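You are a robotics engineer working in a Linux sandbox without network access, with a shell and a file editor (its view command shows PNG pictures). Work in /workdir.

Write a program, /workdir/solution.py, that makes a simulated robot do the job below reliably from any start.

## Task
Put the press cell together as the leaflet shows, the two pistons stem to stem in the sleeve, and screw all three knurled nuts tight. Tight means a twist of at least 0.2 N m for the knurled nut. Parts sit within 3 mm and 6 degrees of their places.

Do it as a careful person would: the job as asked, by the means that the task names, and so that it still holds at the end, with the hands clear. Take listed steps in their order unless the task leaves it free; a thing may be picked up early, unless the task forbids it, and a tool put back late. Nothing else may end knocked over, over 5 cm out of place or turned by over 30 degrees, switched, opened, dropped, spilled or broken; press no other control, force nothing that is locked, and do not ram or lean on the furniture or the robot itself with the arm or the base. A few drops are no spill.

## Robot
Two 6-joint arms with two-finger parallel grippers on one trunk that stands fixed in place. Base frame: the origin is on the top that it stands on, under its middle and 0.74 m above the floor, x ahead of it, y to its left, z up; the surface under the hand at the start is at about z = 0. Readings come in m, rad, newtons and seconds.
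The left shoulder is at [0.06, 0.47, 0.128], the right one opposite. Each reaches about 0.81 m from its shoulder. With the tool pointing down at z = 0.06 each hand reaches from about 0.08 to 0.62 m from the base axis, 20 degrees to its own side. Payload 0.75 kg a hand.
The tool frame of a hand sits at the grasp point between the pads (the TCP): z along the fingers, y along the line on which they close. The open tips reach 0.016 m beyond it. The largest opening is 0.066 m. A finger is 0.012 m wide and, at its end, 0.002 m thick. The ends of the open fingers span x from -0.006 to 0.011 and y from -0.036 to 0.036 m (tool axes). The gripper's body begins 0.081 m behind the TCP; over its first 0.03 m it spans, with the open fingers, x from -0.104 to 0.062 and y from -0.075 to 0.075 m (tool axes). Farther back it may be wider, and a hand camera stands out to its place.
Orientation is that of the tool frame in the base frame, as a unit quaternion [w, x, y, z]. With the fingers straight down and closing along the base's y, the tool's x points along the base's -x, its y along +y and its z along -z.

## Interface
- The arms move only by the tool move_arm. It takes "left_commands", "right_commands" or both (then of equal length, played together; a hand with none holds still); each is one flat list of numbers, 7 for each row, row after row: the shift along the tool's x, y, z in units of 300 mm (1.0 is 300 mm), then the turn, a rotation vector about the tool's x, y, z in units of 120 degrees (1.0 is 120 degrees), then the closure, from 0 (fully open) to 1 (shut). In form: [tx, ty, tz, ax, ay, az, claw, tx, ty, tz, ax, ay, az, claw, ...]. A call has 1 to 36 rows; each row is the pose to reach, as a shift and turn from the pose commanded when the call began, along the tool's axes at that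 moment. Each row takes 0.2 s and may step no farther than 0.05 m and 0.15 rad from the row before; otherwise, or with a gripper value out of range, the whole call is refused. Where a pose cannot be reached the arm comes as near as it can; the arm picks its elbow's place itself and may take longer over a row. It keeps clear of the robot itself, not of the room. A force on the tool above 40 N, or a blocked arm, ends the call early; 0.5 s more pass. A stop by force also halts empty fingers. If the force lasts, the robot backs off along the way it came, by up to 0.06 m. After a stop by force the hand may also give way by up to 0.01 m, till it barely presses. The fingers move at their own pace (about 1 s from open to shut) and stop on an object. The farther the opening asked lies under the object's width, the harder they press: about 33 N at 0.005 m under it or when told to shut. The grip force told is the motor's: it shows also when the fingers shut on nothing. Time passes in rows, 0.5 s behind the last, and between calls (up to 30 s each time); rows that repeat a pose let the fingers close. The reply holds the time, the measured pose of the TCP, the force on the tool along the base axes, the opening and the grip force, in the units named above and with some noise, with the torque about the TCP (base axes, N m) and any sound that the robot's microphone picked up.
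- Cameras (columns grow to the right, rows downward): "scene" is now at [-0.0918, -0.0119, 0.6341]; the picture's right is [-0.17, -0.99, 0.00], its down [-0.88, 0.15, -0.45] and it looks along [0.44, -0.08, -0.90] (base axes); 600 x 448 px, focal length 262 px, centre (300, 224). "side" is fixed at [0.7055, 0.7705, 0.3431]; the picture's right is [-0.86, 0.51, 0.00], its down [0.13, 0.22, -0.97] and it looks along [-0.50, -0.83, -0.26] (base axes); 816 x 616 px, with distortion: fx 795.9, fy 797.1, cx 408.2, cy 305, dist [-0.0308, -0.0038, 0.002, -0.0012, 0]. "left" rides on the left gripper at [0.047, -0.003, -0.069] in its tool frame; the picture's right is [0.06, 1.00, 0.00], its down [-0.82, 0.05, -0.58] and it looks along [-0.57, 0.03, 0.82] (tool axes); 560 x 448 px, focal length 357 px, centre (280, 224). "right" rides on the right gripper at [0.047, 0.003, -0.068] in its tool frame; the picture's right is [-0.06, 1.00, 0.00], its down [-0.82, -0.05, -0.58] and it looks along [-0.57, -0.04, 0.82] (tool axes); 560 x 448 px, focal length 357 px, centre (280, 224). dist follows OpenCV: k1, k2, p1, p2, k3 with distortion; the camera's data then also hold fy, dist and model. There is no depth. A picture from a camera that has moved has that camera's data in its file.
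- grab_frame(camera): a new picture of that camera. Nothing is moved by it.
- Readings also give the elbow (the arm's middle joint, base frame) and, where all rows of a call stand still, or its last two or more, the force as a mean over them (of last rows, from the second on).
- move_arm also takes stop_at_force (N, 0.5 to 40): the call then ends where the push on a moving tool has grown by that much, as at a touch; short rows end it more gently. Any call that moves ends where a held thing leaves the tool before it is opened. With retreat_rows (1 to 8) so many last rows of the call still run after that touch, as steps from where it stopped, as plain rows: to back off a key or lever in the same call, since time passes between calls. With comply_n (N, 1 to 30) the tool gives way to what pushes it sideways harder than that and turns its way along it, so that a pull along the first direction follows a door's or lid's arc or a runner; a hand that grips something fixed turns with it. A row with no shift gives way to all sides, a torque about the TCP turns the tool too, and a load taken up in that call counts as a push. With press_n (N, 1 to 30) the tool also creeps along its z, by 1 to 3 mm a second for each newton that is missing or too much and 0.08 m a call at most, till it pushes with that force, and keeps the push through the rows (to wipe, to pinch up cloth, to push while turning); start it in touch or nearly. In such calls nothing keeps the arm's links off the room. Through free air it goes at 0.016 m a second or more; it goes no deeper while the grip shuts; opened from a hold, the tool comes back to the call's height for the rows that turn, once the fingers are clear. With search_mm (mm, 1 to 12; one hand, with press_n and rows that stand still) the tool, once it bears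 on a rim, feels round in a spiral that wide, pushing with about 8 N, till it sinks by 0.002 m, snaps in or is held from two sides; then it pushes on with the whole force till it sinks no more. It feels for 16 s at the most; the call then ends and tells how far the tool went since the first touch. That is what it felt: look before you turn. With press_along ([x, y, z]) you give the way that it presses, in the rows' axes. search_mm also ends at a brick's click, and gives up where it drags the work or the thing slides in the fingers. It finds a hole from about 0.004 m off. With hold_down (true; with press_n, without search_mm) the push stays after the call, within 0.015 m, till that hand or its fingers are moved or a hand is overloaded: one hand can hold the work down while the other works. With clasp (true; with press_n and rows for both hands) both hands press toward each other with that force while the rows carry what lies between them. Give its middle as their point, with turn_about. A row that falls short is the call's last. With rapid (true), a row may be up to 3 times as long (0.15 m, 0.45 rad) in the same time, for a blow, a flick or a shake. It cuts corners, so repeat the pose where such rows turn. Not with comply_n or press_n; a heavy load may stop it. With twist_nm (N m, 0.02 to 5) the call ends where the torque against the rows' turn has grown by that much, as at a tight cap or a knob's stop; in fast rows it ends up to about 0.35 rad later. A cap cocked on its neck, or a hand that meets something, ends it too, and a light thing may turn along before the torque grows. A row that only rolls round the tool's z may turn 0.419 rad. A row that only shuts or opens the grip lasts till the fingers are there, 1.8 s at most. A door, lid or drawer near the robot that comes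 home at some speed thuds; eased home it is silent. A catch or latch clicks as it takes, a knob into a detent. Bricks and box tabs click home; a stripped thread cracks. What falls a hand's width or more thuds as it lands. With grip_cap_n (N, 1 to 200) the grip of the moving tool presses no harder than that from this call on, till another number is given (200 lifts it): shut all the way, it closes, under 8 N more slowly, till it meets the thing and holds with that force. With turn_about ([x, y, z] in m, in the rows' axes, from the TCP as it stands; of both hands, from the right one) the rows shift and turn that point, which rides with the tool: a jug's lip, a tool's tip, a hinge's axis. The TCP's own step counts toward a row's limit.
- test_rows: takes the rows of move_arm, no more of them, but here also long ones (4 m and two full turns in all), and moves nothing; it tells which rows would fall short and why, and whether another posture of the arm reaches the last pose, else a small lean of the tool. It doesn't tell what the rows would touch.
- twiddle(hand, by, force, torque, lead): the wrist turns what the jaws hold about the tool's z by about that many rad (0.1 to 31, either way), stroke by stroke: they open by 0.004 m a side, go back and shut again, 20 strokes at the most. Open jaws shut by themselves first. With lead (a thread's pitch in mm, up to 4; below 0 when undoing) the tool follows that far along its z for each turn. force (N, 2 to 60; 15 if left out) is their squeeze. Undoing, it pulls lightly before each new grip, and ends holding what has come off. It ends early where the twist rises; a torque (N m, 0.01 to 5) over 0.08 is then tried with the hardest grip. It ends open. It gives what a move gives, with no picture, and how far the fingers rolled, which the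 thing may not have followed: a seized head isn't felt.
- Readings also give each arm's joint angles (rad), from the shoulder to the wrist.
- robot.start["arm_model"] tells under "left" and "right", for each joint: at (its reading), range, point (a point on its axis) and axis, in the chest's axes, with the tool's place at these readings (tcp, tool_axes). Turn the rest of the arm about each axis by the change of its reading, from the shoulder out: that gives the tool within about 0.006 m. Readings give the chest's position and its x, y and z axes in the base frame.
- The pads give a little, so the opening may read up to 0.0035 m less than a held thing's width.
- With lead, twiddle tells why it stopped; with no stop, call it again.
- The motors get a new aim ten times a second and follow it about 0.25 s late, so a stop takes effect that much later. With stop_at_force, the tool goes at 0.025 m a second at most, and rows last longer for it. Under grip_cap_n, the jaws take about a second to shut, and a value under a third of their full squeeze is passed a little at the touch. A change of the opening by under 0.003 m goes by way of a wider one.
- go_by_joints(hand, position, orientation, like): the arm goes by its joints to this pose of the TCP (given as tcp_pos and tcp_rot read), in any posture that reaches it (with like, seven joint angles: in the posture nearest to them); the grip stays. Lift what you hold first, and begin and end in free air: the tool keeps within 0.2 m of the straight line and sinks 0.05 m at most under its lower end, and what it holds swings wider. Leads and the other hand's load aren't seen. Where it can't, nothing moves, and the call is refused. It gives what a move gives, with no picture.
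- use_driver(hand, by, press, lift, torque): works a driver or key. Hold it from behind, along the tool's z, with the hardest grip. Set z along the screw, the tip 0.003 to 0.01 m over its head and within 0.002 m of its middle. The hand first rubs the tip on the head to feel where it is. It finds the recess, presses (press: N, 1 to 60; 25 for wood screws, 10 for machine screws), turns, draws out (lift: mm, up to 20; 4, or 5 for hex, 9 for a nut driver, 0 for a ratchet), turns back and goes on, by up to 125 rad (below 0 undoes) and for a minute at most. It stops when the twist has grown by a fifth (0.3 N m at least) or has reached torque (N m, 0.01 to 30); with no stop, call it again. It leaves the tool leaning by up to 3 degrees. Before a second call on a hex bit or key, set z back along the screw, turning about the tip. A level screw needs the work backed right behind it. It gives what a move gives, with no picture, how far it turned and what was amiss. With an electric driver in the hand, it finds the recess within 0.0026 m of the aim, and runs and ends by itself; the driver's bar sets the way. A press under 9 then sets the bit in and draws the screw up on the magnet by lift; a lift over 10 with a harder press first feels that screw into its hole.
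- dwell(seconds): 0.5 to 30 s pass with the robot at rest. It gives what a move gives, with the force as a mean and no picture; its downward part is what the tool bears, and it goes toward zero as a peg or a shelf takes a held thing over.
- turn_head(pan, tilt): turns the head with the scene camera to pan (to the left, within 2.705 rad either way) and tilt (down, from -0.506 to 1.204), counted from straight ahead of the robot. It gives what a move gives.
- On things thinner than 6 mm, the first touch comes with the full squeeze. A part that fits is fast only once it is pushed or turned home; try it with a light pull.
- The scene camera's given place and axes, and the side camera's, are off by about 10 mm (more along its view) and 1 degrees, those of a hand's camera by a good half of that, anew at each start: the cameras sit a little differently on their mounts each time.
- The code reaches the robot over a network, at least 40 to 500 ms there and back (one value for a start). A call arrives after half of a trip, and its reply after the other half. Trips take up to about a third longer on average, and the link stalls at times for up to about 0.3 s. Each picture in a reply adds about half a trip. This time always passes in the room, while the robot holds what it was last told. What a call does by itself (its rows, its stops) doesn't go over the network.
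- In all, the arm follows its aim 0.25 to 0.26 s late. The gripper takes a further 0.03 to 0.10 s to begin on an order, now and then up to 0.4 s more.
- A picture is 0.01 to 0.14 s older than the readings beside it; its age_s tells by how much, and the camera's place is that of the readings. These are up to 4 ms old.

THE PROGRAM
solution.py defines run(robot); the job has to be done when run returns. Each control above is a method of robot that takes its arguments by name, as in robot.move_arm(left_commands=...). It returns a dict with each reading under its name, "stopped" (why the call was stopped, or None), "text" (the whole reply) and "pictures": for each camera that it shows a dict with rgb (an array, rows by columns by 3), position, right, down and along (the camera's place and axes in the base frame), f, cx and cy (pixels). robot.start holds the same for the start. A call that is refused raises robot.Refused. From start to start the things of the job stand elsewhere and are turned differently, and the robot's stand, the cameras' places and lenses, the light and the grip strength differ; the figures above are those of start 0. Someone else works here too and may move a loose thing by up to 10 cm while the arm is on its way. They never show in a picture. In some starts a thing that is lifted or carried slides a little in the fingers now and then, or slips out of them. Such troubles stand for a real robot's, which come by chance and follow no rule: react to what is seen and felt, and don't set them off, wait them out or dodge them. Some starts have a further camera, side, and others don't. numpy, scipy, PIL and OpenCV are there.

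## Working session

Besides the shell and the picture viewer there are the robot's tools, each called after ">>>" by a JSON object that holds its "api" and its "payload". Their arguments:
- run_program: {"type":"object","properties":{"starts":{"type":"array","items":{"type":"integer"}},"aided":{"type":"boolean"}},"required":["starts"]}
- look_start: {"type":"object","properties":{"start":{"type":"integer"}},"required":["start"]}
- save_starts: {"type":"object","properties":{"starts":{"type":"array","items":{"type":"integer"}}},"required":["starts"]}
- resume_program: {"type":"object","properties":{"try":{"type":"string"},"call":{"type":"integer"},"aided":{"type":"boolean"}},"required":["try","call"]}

Start 0 reads:
time_s: 0.0
left_tcp_pos: [0.3461, 0.0761, 0.2227]
left_tcp_rot: [-0.004, 0.001, 1.0, 0.005]
left_wrist_force: [-0.1, -0.1, -0.4]
left_moment: [0.01, -0.01, 0.01]
left_grip_width: 0.0659
left_gripper_force: 0.2
left_joint angles: [0.942, 0.497, 0.0, 0.874, 0.002, 1.784, 0.941]
left_elbow: [0.1751, 0.3119, 0.3631]
right_tcp_pos: [0.3545, -0.2226, 0.2246]
right_tcp_rot: [-0.004, -0.001, 1.0, -0.004]
right_wrist_force: [-0.6, -0.4, 0.1]
right_moment: [0.04, 0.02, 0.02]
right_grip_width: 0.0659
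right_gripper_force: 0.0
right_joint angles: [0.7, 0.093, 0.0, 1.468, 0.0, 1.592, 0.698]
right_elbow: [0.127, -0.414, 0.421]
chest position: [-0.0001, -0.0, 0.1281]
chest axes: [[1.0, 0.0, 0.0], [0.0, 1.0, 0.0], [0.0, 0.0, 1.0]]
head pan, tilt: [-0.173, 1.108]
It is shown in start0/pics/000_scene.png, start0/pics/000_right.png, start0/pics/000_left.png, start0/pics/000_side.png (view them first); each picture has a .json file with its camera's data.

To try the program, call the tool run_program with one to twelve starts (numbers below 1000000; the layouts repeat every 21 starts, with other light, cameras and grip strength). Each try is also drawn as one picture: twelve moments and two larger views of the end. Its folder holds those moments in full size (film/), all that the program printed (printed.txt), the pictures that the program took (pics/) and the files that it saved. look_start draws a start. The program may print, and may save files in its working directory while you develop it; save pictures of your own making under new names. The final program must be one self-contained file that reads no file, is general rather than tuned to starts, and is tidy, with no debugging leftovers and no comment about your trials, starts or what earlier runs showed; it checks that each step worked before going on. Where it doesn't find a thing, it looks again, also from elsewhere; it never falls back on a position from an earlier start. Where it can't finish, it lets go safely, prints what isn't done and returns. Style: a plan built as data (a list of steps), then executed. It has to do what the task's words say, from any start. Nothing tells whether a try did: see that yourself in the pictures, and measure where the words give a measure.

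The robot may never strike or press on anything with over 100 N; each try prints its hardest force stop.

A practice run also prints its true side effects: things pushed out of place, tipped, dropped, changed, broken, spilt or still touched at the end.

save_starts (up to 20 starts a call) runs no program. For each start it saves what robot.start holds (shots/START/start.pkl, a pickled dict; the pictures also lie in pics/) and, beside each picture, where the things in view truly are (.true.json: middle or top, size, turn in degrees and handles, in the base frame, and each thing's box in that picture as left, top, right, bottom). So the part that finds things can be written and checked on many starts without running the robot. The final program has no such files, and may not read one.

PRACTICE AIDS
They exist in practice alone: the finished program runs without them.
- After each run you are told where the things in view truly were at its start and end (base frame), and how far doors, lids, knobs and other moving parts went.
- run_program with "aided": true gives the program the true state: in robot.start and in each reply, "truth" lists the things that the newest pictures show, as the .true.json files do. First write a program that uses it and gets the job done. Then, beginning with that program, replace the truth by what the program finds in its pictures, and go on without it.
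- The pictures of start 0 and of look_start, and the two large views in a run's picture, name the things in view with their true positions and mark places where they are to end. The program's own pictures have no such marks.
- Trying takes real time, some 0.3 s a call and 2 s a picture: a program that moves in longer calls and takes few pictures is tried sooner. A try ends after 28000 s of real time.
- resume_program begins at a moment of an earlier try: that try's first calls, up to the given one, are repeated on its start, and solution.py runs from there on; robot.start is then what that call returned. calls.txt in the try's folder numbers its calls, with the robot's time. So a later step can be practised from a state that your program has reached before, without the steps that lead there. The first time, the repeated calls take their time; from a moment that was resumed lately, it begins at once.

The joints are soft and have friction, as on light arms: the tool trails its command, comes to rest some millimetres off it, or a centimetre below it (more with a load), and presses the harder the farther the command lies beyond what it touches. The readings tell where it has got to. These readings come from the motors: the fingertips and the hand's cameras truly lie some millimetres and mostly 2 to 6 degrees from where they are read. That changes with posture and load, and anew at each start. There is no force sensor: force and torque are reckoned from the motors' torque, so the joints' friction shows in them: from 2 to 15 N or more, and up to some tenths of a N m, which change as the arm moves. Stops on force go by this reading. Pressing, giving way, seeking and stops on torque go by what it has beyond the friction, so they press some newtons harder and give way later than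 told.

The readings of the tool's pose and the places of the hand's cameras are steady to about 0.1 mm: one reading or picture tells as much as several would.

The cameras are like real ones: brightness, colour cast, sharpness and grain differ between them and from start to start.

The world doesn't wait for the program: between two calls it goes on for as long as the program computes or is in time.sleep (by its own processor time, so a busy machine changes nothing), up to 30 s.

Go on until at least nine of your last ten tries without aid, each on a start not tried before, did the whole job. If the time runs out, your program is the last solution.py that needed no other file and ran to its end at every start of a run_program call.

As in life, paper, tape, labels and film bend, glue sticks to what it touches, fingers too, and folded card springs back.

```bash
cd /workdir; ls -laR . | head -60; nproc; free -g; python3 -c "import cv2, scipy, numpy; print(cv2.__version__, scipy.__version__, numpy.__version__)"
```

```text
.:
total 16
drwxr-xr-x  4 agent agent 4096 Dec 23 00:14 .
drwxr-xr-x 22 root  root  4096 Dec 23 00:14 ..
drwxr-xr-x  2 agent agent 4096 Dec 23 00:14 pics
drwxr-xr-x  3 agent agent 4096 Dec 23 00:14 start0

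./pics:
total 8
drwxr-xr-x 2 agent agent 4096 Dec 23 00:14 .
drwxr-xr-x 4 agent agent 4096 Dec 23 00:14 ..

./start0:
total 12
drwxr-xr-x 3 agent agent 4096 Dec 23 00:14 .
drwxr-xr-x 4 agent agent 4096 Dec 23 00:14 ..
drwxr-xr-x 2 agent agent 4096 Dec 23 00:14 pics

./start0/pics:
total 1744
drwxr-xr-x 2 agent agent   4096 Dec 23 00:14 .
drwxr-xr-x 3 agent agent   4096 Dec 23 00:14 ..
-rw-r--r-- 1 agent agent    195 Jan  1  1970 000_left.json
-rw-r--r-- 1 agent agent 309048 Jan  1  1970 000_left.png
-rw-r--r-- 1 agent agent    199 Jan  1  1970 000_right.json
-rw-r--r-- 1 agent agent 306075 Jan  1  1970 000_right.png
-rw-r--r-- 1 agent agent    199 Jan  1  1970 000_scene.json
-rw-r--r-- 1 agent agent 436400 Jan  1  1970 000_scene.png
-rw-r--r-- 1 agent agent    277 Jan  1  1970 000_side.json
-rw-r--r-- 1 agent agent 701975 Jan  1  1970 000_side.png
2
               total        used        free      shared  buff/cache   available
Mem:               3           0           3           0           0           3
Swap:              0           0           0
4.12.0 1.16.1 2.3.5
```

View /workdir/start0/pics/000_scene.png

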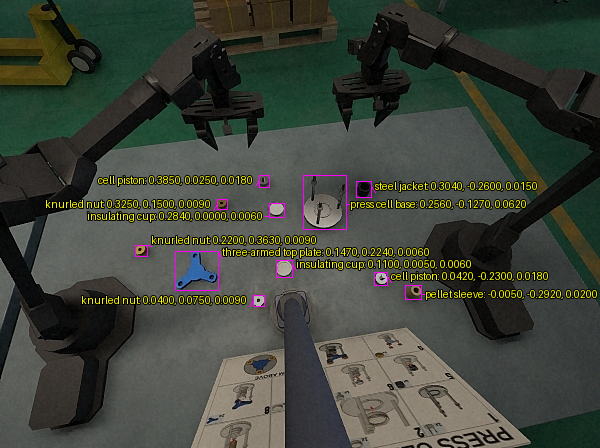

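View /workdir/start0/pics/000_right.png

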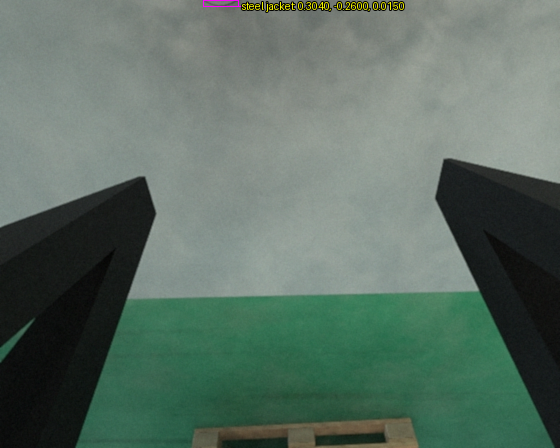

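View /workdir/start0/pics/000_left.png

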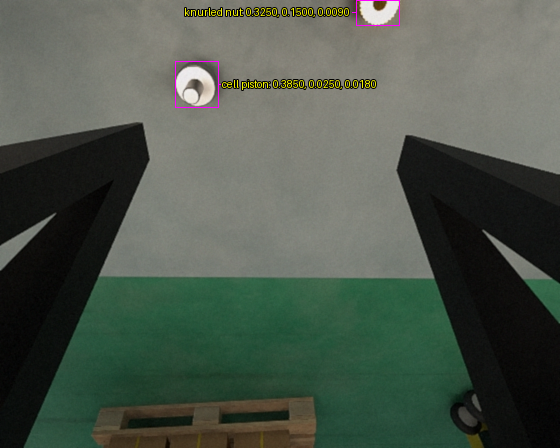

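View /workdir/start0/pics/000_side.png

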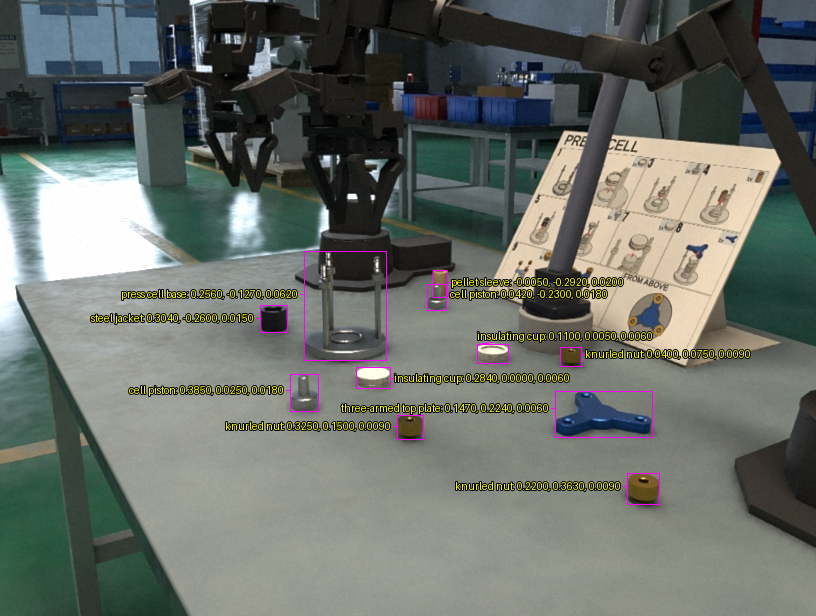

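>>> {"api": "save_starts", "payload": {"starts": [0,1,2,3,4,5,6,7,8,9,10,11,12,13,14,15,16,17,18,19]}}

```text
shots/0: start.pkl, pics/000_scene.true.json, pics/000_right.true.json, pics/000_left.true.json, pics/000_side.true.json
shots/1: start.pkl, pics/000_scene.true.json, pics/000_right.true.json, pics/000_left.true.json, pics/000_side.true.json
shots/2: start.pkl, pics/000_scene.true.json, pics/000_right.true.json, pics/000_left.true.json, pics/000_side.true.json
shots/3: start.pkl, pics/000_scene.true.json, pics/000_right.true.json, pics/000_left.true.json, pics/000_side.true.json
shots/4: start.pkl, pics/000_scene.true.json, pics/000_right.true.json, pics/000_left.true.json, pics/000_side.true.json
shots/5: start.pkl, pics/000_scene.true.json, pics/000_right.true.json, pics/000_left.true.json, pics/000_side.true.json
shots/6: start.pkl, pics/000_scene.true.json, pics/000_right.true.json, pics/000_left.true.json, pics/000_side.true.json
shots/7: start.pkl, pics/000_scene.true.json, pics/000_right.true.json, pics/000_left.true.json, pics/000_side.true.json
shots/8: start.pkl, pics/000_scene.true.json, pics/000_right.true.json, pics/000_left.true.json, pics/000_side.true.json
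shots/9: start.pkl, pics/000_scene.true.json, pics/000_right.true.json, pics/000_left.true.json, pics/000_side.true.json
shots/10: start.pkl, pics/000_scene.true.json, pics/000_right.true.json, pics/000_left.true.json, pics/000_side.true.json
shots/11: start.pkl, pics/000_scene.true.json, pics/000_right.true.json, pics/000_left.true.json, pics/000_side.true.json
shots/12: start.pkl, pics/000_scene.true.json, pics/000_right.true.json, pics/000_left.true.json, pics/000_side.true.json
shots/13: start.pkl, pics/000_scene.true.json, pics/000_right.true.json, pics/000_left.true.json, pics/000_side.true.json
shots/14: start.pkl, pics/000_scene.true.json, pics/000_right.true.json, pics/000_left.true.json, pics/000_side.true.json
shots/15: start.pkl, pics/000_scene.true.json, pics/000_right.true.json, pics/000_left.true.json, pics/000_side.true.json
shots/16: start.pkl, pics/000_scene.true.json, pics/000_right.true.json, pics/000_left.true.json, pics/000_side.true.json
shots/17: start.pkl, pics/000_scene.true.json, pics/000_right.true.json, pics/000_left.true.json, pics/000_side.true.json
shots/18: start.pkl, pics/000_scene.true.json, pics/000_right.true.json, pics/000_left.true.json, pics/000_side.true.json
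shots/19: start.pkl, pics/000_scene.true.json, pics/000_right.true.json, pics/000_left.true.json, pics/000_side.true.json
```

```bash
cd /workdir; cat start0/pics/*.json; ls -R shots | head -40
```

```text
{"position": [0.2992, 0.0721, 0.2912], "right": [-0.0588, 0.9983, 0.01], "down": [0.8221, 0.0427, 0.5679], "along": [0.5664, 0.0416, -0.823], "f": 357.4, "cx": 280.0, "cy": 224.0, "age_s": 0.037}{"position": [0.3079, -0.2176, 0.2924], "right": [0.058, 0.9982, -0.0093], "down": [0.822, -0.0425, 0.5678], "along": [0.5664, -0.0406, -0.8231], "f": 357.4, "cx": 280.0, "cy": 224.0, "age_s": 0.048}{"position": [-0.0918, -0.0119, 0.6341], "right": [-0.172, -0.9851, 0.0], "down": [-0.8816, 0.1539, -0.4461], "along": [0.4395, -0.0767, -0.895], "f": 261.9, "cx": 300.0, "cy": 224.0, "age_s": 0.046}{"position": [0.7055, 0.7705, 0.3431], "right": [-0.8586, 0.5127, 0.0], "down": [0.1324, 0.2217, -0.9661], "along": [-0.4953, -0.8294, -0.2582], "f": 795.9, "cx": 408.2, "cy": 305.0, "fy": 797.1, "dist": [-0.0308, -0.0038, 0.002, -0.0012, 0], "model": "radial", "age_s": 0.032}shots:
0
1
10
11
12
13
14
15
16
17
18
19
2
3
4
5
6
7
8
9

shots/0:
pics
start.pkl

shots/0/pics:
000_left.json
000_left.png
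000_left.true.json
000_right.json
000_right.png
000_right.true.json
000_scene.json
000_scene.png
000_scene.true.json
000_side.json
000_side.png
000_side.true.json
```

```bash
cd /workdir; cat shots/0/pics/000_scene.true.json; echo; python3 -c "
import pickle,pprint
d=pickle.load(open('shots/0/start.pkl','rb'))
for k,v in d.items():
    if k=='pictures':
        for c,p in v.items():
            print(c,{a:(b if a!='rgb' else b.shape) for a,b in p.items()})
    else:
        print(k,':');pprint.pprint(v,width=200)
"
```

```text
{"time_s": 0.0, "things": [{"name": "press cell base", "centre": [0.256, -0.127, 0.062], "size": [0.11, 0.11, 0.125], "yaw": 60.0, "tilt": 0, "foot_top_z": [0.0, 0.125], "box": [303, 175, 346, 229]}, {"name": "insulating cup", "centre": [0.11, 0.005, 0.006], "size": [0.04, 0.04, 0.012], "yaw": 88.0, "tilt": 0, "foot_top_z": [0.0, 0.012], "box": [276, 260, 292, 277]}, {"name": "cell piston", "centre": [0.042, -0.23, 0.018], "size": [0.03, 0.03, 0.036], "yaw": 99.0, "tilt": 0, "foot_top_z": [0.0, 0.036], "box": [374, 272, 387, 285]}, {"name": "pellet sleeve", "centre": [-0.005, -0.292, 0.02], "size": [0.024, 0.024, 0.04], "yaw": -13.0, "tilt": 0, "foot_top_z": [0.0, 0.04], "box": [405, 285, 421, 299]}, {"name": "steel jacket", "centre": [0.304, -0.26, 0.015], "size": [0.038, 0.038, 0.03], "yaw": -162.0, "tilt": 0, "foot_top_z": [0.0, 0.03], "box": [356, 181, 371, 197]}, {"name": "cell piston", "centre": [0.385, 0.025, 0.018], "size": [0.03, 0.03, 0.036], "yaw": 40.0, "tilt": 0, "foot_top_z": [0.0, 0.036], "box": [259, 175, 269, 187]}, {"name": "insulating cup", "centre": [0.284, 0.0, 0.006], "size": [0.04, 0.04, 0.012], "yaw": 117.0, "tilt": 180, "foot_top_z": [0.0, 0.012], "box": [269, 203, 284, 217]}, {"name": "three-armed top plate", "centre": [0.147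, 0.224, 0.006], "size": [0.101, 0.09, 0.012], "yaw": -88.0, "tilt": 0, "foot_top_z": [0.0, 0.012], "box": [175, 251, 218, 290]}, {"name": "knurled nut", "centre": [0.325, 0.15, 0.009], "size": [0.025, 0.025, 0.018], "yaw": 78.0, "tilt": 0, "foot_top_z": [0.0, 0.018], "box": [217, 199, 227, 209]}, {"name": "knurled nut", "centre": [0.04, 0.075, 0.009], "size": [0.025, 0.025, 0.018], "yaw": 115.0, "tilt": 0, "foot_top_z": [0.0, 0.018], "box": [253, 295, 264, 306]}, {"name": "knurled nut", "centre": [0.22, 0.363, 0.009], "size": [0.025, 0.025, 0.018], "yaw": -88.0, "tilt": 0, "foot_top_z": [0.0, 0.018], "box": [135, 245, 147, 256]}]}
stopped :
None
text :
('time_s: 0.0\n'
 'left_tcp_pos: [0.3461, 0.0761, 0.2227]\n'
 'left_tcp_rot: [-0.004, 0.001, 1.0, 0.005]\n'
 'left_wrist_force: [-0.1, -0.1, -0.4]\n'
 'left_moment: [0.01, -0.01, 0.01]\n'
 'left_grip_width: 0.0659\n'
 'left_gripper_force: 0.2\n'
 'left_joint angles: [0.942, 0.497, 0.0, 0.874, 0.002, 1.784, 0.941]\n'
 'left_elbow: [0.1751, 0.3119, 0.3631]\n'
 'right_tcp_pos: [0.3545, -0.2226, 0.2246]\n'
 'right_tcp_rot: [-0.004, -0.001, 1.0, -0.004]\n'
 'right_wrist_force: [-0.6, -0.4, 0.1]\n'
 'right_moment: [0.04, 0.02, 0.02]\n'
 'right_grip_width: 0.0659\n'
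 'right_gripper_force: 0.0\n'
 'right_joint angles: [0.7, 0.093, 0.0, 1.468, 0.0, 1.592, 0.698]\n'
 'right_elbow: [0.127, -0.414, 0.421]\n'
 'chest position: [-0.0001, -0.0, 0.1281]\n'
 'chest axes: [[1.0, 0.0, 0.0], [0.0, 1.0, 0.0], [0.0, 0.0, 1.0]]\n'
 'head pan, tilt: [-0.173, 1.108]')
time_s :
0.0
left_tcp_pos :
[0.3461, 0.0761, 0.2227]
left_tcp_rot :
[-0.004, 0.001, 1.0, 0.005]
left_wrist_force :
[-0.1, -0.1, -0.4]
left_moment :
[0.01, -0.01, 0.01]
left_grip_width :
0.0659
left_gripper_force :
0.2
left_joint angles :
[0.942, 0.497, 0.0, 0.874, 0.002, 1.784, 0.941]
left_elbow :
[0.1751, 0.3119, 0.3631]
right_tcp_pos :
[0.3545, -0.2226, 0.2246]
right_tcp_rot :
[-0.004, -0.001, 1.0, -0.004]
right_wrist_force :
[-0.6, -0.4, 0.1]
right_moment :
[0.04, 0.02, 0.02]
right_grip_width :
0.0659
right_gripper_force :
0.0
right_joint angles :
[0.7, 0.093, 0.0, 1.468, 0.0, 1.592, 0.698]
right_elbow :
[0.127, -0.414, 0.421]
chest position :
[-0.0001, -0.0, 0.1281]
chest axes :
[[1.0, 0.0, 0.0], [0.0, 1.0, 0.0], [0.0, 0.0, 1.0]]
head pan, tilt :
[-0.173, 1.108]
scene {'position': array([-0.0918, -0.0119,  0.6341]), 'right': array([-0.172 , -0.9851,  0.    ]), 'down': array([-0.8816,  0.1539, -0.4461]), 'along': array([ 0.4395, -0.0767, -0.895 ]), 'f': 261.9, 'cx': 300.0, 'cy': 224.0, 'age_s': 0.046, 'rgb': (448, 600, 3)}
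right {'position': array([ 0.3079, -0.2176,  0.2924]), 'right': array([ 0.058 ,  0.9982, -0.0093]), 'down': array([ 0.822 , -0.0425,  0.5678]), 'along': array([ 0.5664, -0.0406, -0.8231]), 'f': 357.4, 'cx': 280.0, 'cy': 224.0, 'age_s': 0.048, 'rgb': (448, 560, 3)}
left {'position': array([0.2992, 0.0721, 0.2912]), 'right': array([-0.0588,  0.9983,  0.01  ]), 'down': array([0.8221, 0.0427, 0.5679]), 'along': array([ 0.5664,  0.0416, -0.823 ]), 'f': 357.4, 'cx': 280.0, 'cy': 224.0, 'age_s': 0.037, 'rgb': (448, 560, 3)}
side {'position': array([0.7055, 0.7705, 0.3431]), 'right': array([-0.8586,  0.5127,  0.    ]), 'down': array([ 0.1324,  0.2217, -0.9661]), 'along': array([-0.4953, -0.8294, -0.2582]), 'f': 795.9, 'cx': 408.2, 'cy': 305.0, 'fy': 797.1, 'dist': array([-0.0308, -0.0038,  0.002 , -0.0012,  0.    ]), 'model': 'radial', 'age_s': 0.032, 'rgb': (616, 816, 3)}
arm_model :
{'left': {'at': [0.94265, 0.49724, 0.0, 0.87493, 0.00087, 1.78338, 0.94021],
          'axis': [[0.0, 0.0, -1.0], [0.8091, 0.5877, 0.0], [0.0, 0.0, 0.0], [0.8091, 0.5877, 0.0], [-0.5761, 0.7932, -0.1972], [0.8092, 0.5875, -0.0009], [0.009, -0.0108, 0.9999]],
          'point': [[0.06, 0.47, -0.048], [0.06, 0.47, 0.0], [0.06, 0.47, 0.0], [0.1749, 0.3119, 0.2353], [0.2901, 0.1532, 0.2747], [0.3477, 0.0739, 0.2944], [0.3468, 0.075, 0.1897]],
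          'range': [[-3.05433, 3.05433], [-1.81514, 1.22173], [0.0, 0.0], [0.03491, 3.10669], [-3.05433, 3.05433], [-1.8326, 2.19911], [-3.05433, 3.05433]],
          'slides': [False, False, False, False, False, False, False],
          'tcp': [0.346, 0.0761, 0.0947],
          'tool_axes': [[-1.0, 0.0018, 0.0082], [0.0019, 0.9999, 0.0108], [-0.0082, 0.0108, -0.9999]]},
 'right': {'at': [0.69918, 0.09215, 0.0, 1.46852, 0.0, 1.59244, 0.69726],
           'axis': [[0.0, 0.0, 1.0], [-0.6436, 0.7653, 0.0], [0.0, 0.0, 0.0], [-0.6436, 0.7653, 0.0], [0.7653, 0.6436, 0.0101], [-0.6436, 0.7653, 0.0], [-0.0088, -0.0074, -0.9999]],
           'point': [[0.06, -0.47, -0.048], [0.06, -0.47, 0.0], [0.06, -0.47, 0.0], [0.1265, -0.4141, 0.2933], [0.2796, -0.2853, 0.2953], [0.3561, -0.221, 0.2963], [0.3552, -0.2218, 0.1916]],
           'range': [[-3.05433, 3.05433], [-1.81514, 1.22173], [0.0, 0.0], [0.03491, 3.10669], [-3.05433, 3.05433], [-1.8326, 2.19911], [-3.05433, 3.05433]],
           'slides': [False, False, False, False, False, False, False],
           'tcp': [0.3544, -0.2225, 0.0966],
           'tool_axes': [[-1.0, -0.0011, 0.008], [-0.0012, 1.0, -0.0074], [-0.008, -0.0074, -0.9999]]}}
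```

```bash
cd /workdir; mkdir -p v; python3 -c "
import cv2
a=cv2.imread('shots/0/pics/000_side.png')
cv2.imwrite('v/a.png',cv2.resize(a[120:370,480:800],None,fx=4,fy=4,interpolation=cv2.INTER_CUBIC))
cv2.imwrite('v/b.png',cv2.resize(a[240:520,240:680],None,fx=3.2,fy=3.2,interpolation=cv2.INTER_CUBIC))
"
```

```text
(no output)
```

View /workdir/v/a.png

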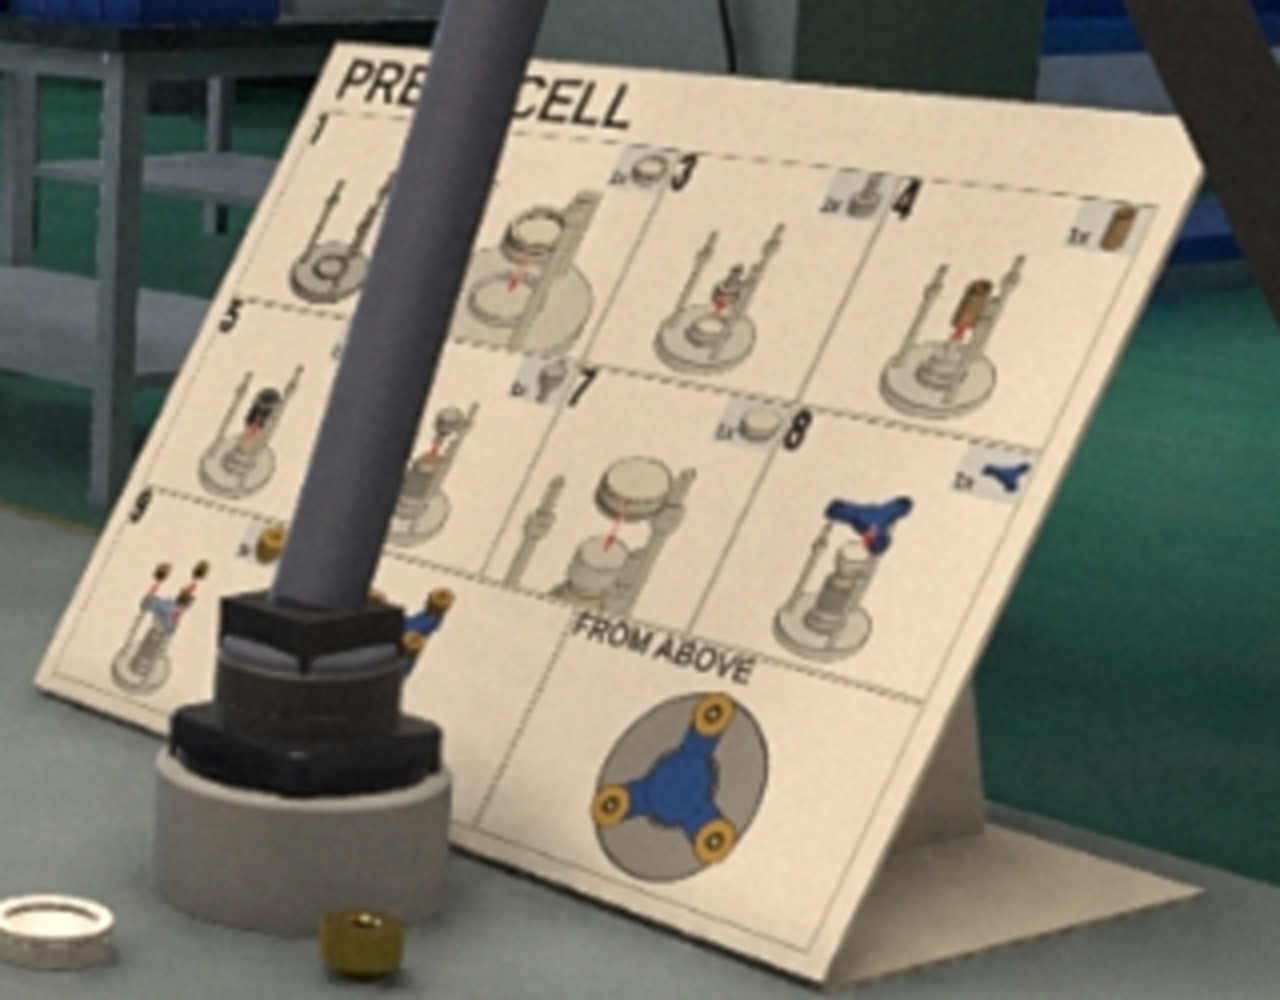

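View /workdir/v/b.png

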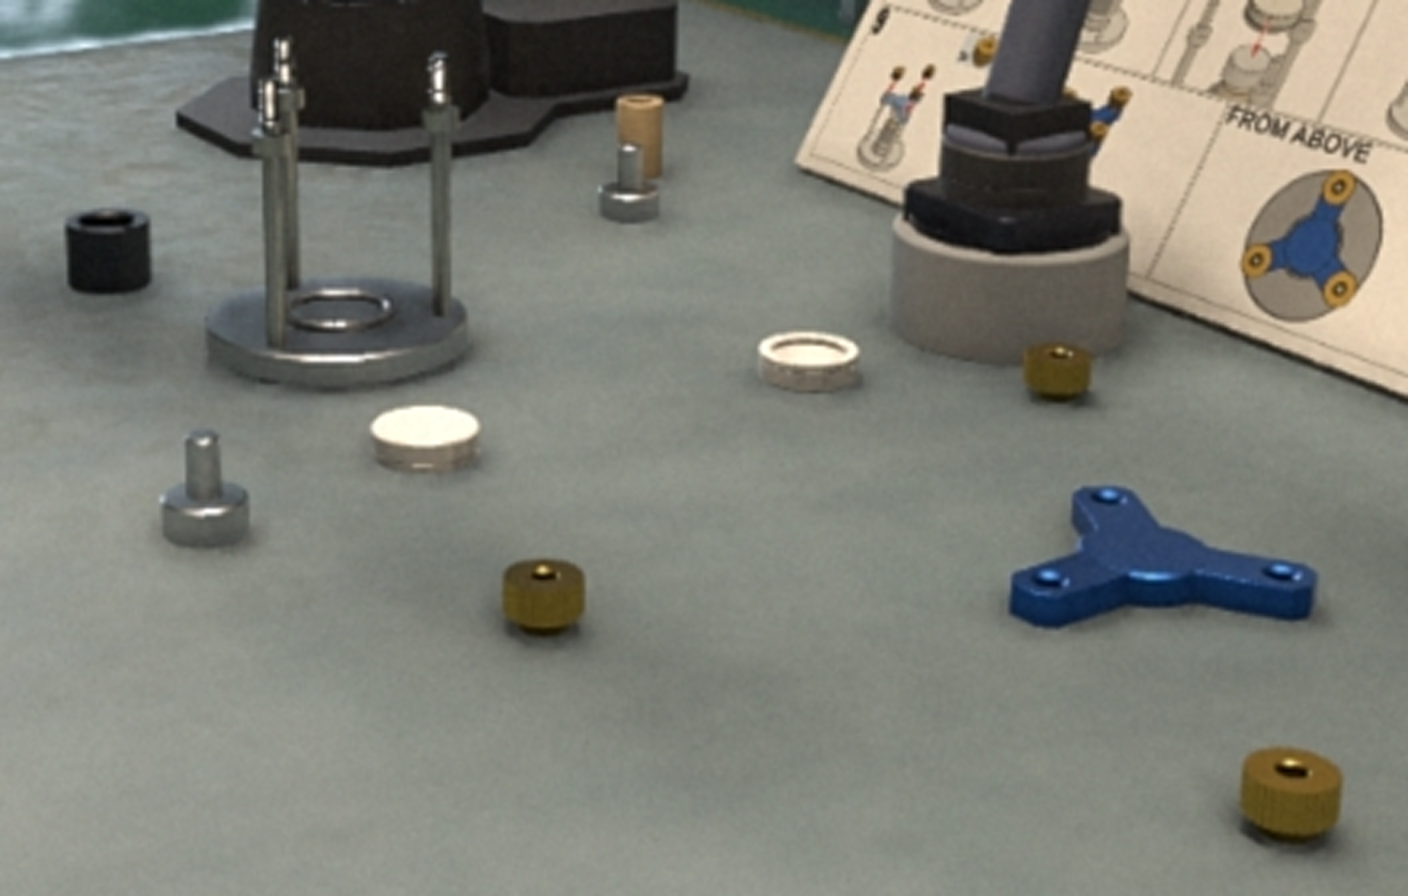

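>>> {"api": "save_starts", "payload": {"starts": [20,21,22,23,24,25,26,27,28,29,30,31,32,33,34,35,36,37,38,39]}}

```text
shots/20: start.pkl, pics/000_scene.true.json, pics/000_right.true.json, pics/000_left.true.json, pics/000_side.true.json
shots/21: start.pkl, pics/000_scene.true.json, pics/000_right.true.json, pics/000_left.true.json, pics/000_side.true.json
shots/22: start.pkl, pics/000_scene.true.json, pics/000_right.true.json, pics/000_left.true.json, pics/000_side.true.json
shots/23: start.pkl, pics/000_scene.true.json, pics/000_right.true.json, pics/000_left.true.json, pics/000_side.true.json
shots/24: start.pkl, pics/000_scene.true.json, pics/000_right.true.json, pics/000_left.true.json, pics/000_side.true.json
shots/25: start.pkl, pics/000_scene.true.json, pics/000_right.true.json, pics/000_left.true.json, pics/000_side.true.json
shots/26: start.pkl, pics/000_scene.true.json, pics/000_right.true.json, pics/000_left.true.json, pics/000_side.true.json
shots/27: start.pkl, pics/000_scene.true.json, pics/000_right.true.json, pics/000_left.true.json, pics/000_side.true.json
shots/28: start.pkl, pics/000_scene.true.json, pics/000_right.true.json, pics/000_left.true.json, pics/000_side.true.json
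shots/29: start.pkl, pics/000_scene.true.json, pics/000_right.true.json, pics/000_left.true.json, pics/000_side.true.json
shots/30: start.pkl, pics/000_scene.true.json, pics/000_right.true.json, pics/000_left.true.json, pics/000_side.true.json
shots/31: start.pkl, pics/000_scene.true.json, pics/000_right.true.json, pics/000_left.true.json, pics/000_side.true.json
shots/32: start.pkl, pics/000_scene.true.json, pics/000_right.true.json, pics/000_left.true.json, pics/000_side.true.json
shots/33: start.pkl, pics/000_scene.true.json, pics/000_right.true.json, pics/000_left.true.json, pics/000_side.true.json
shots/34: start.pkl, pics/000_scene.true.json, pics/000_right.true.json, pics/000_left.true.json, pics/000_side.true.json
shots/35: start.pkl, pics/000_scene.true.json, pics/000_right.true.json, pics/000_left.true.json, pics/000_side.true.json
shots/36: start.pkl, pics/000_scene.true.json, pics/000_right.true.json, pics/000_left.true.json, pics/000_side.true.json
shots/37: start.pkl, pics/000_scene.true.json, pics/000_right.true.json, pics/000_left.true.json, pics/000_side.true.json
shots/38: start.pkl, pics/000_scene.true.json, pics/000_right.true.json, pics/000_left.true.json, pics/000_side.true.json
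shots/39: start.pkl, pics/000_scene.true.json, pics/000_right.true.json, pics/000_left.true.json, pics/000_side.true.json
```

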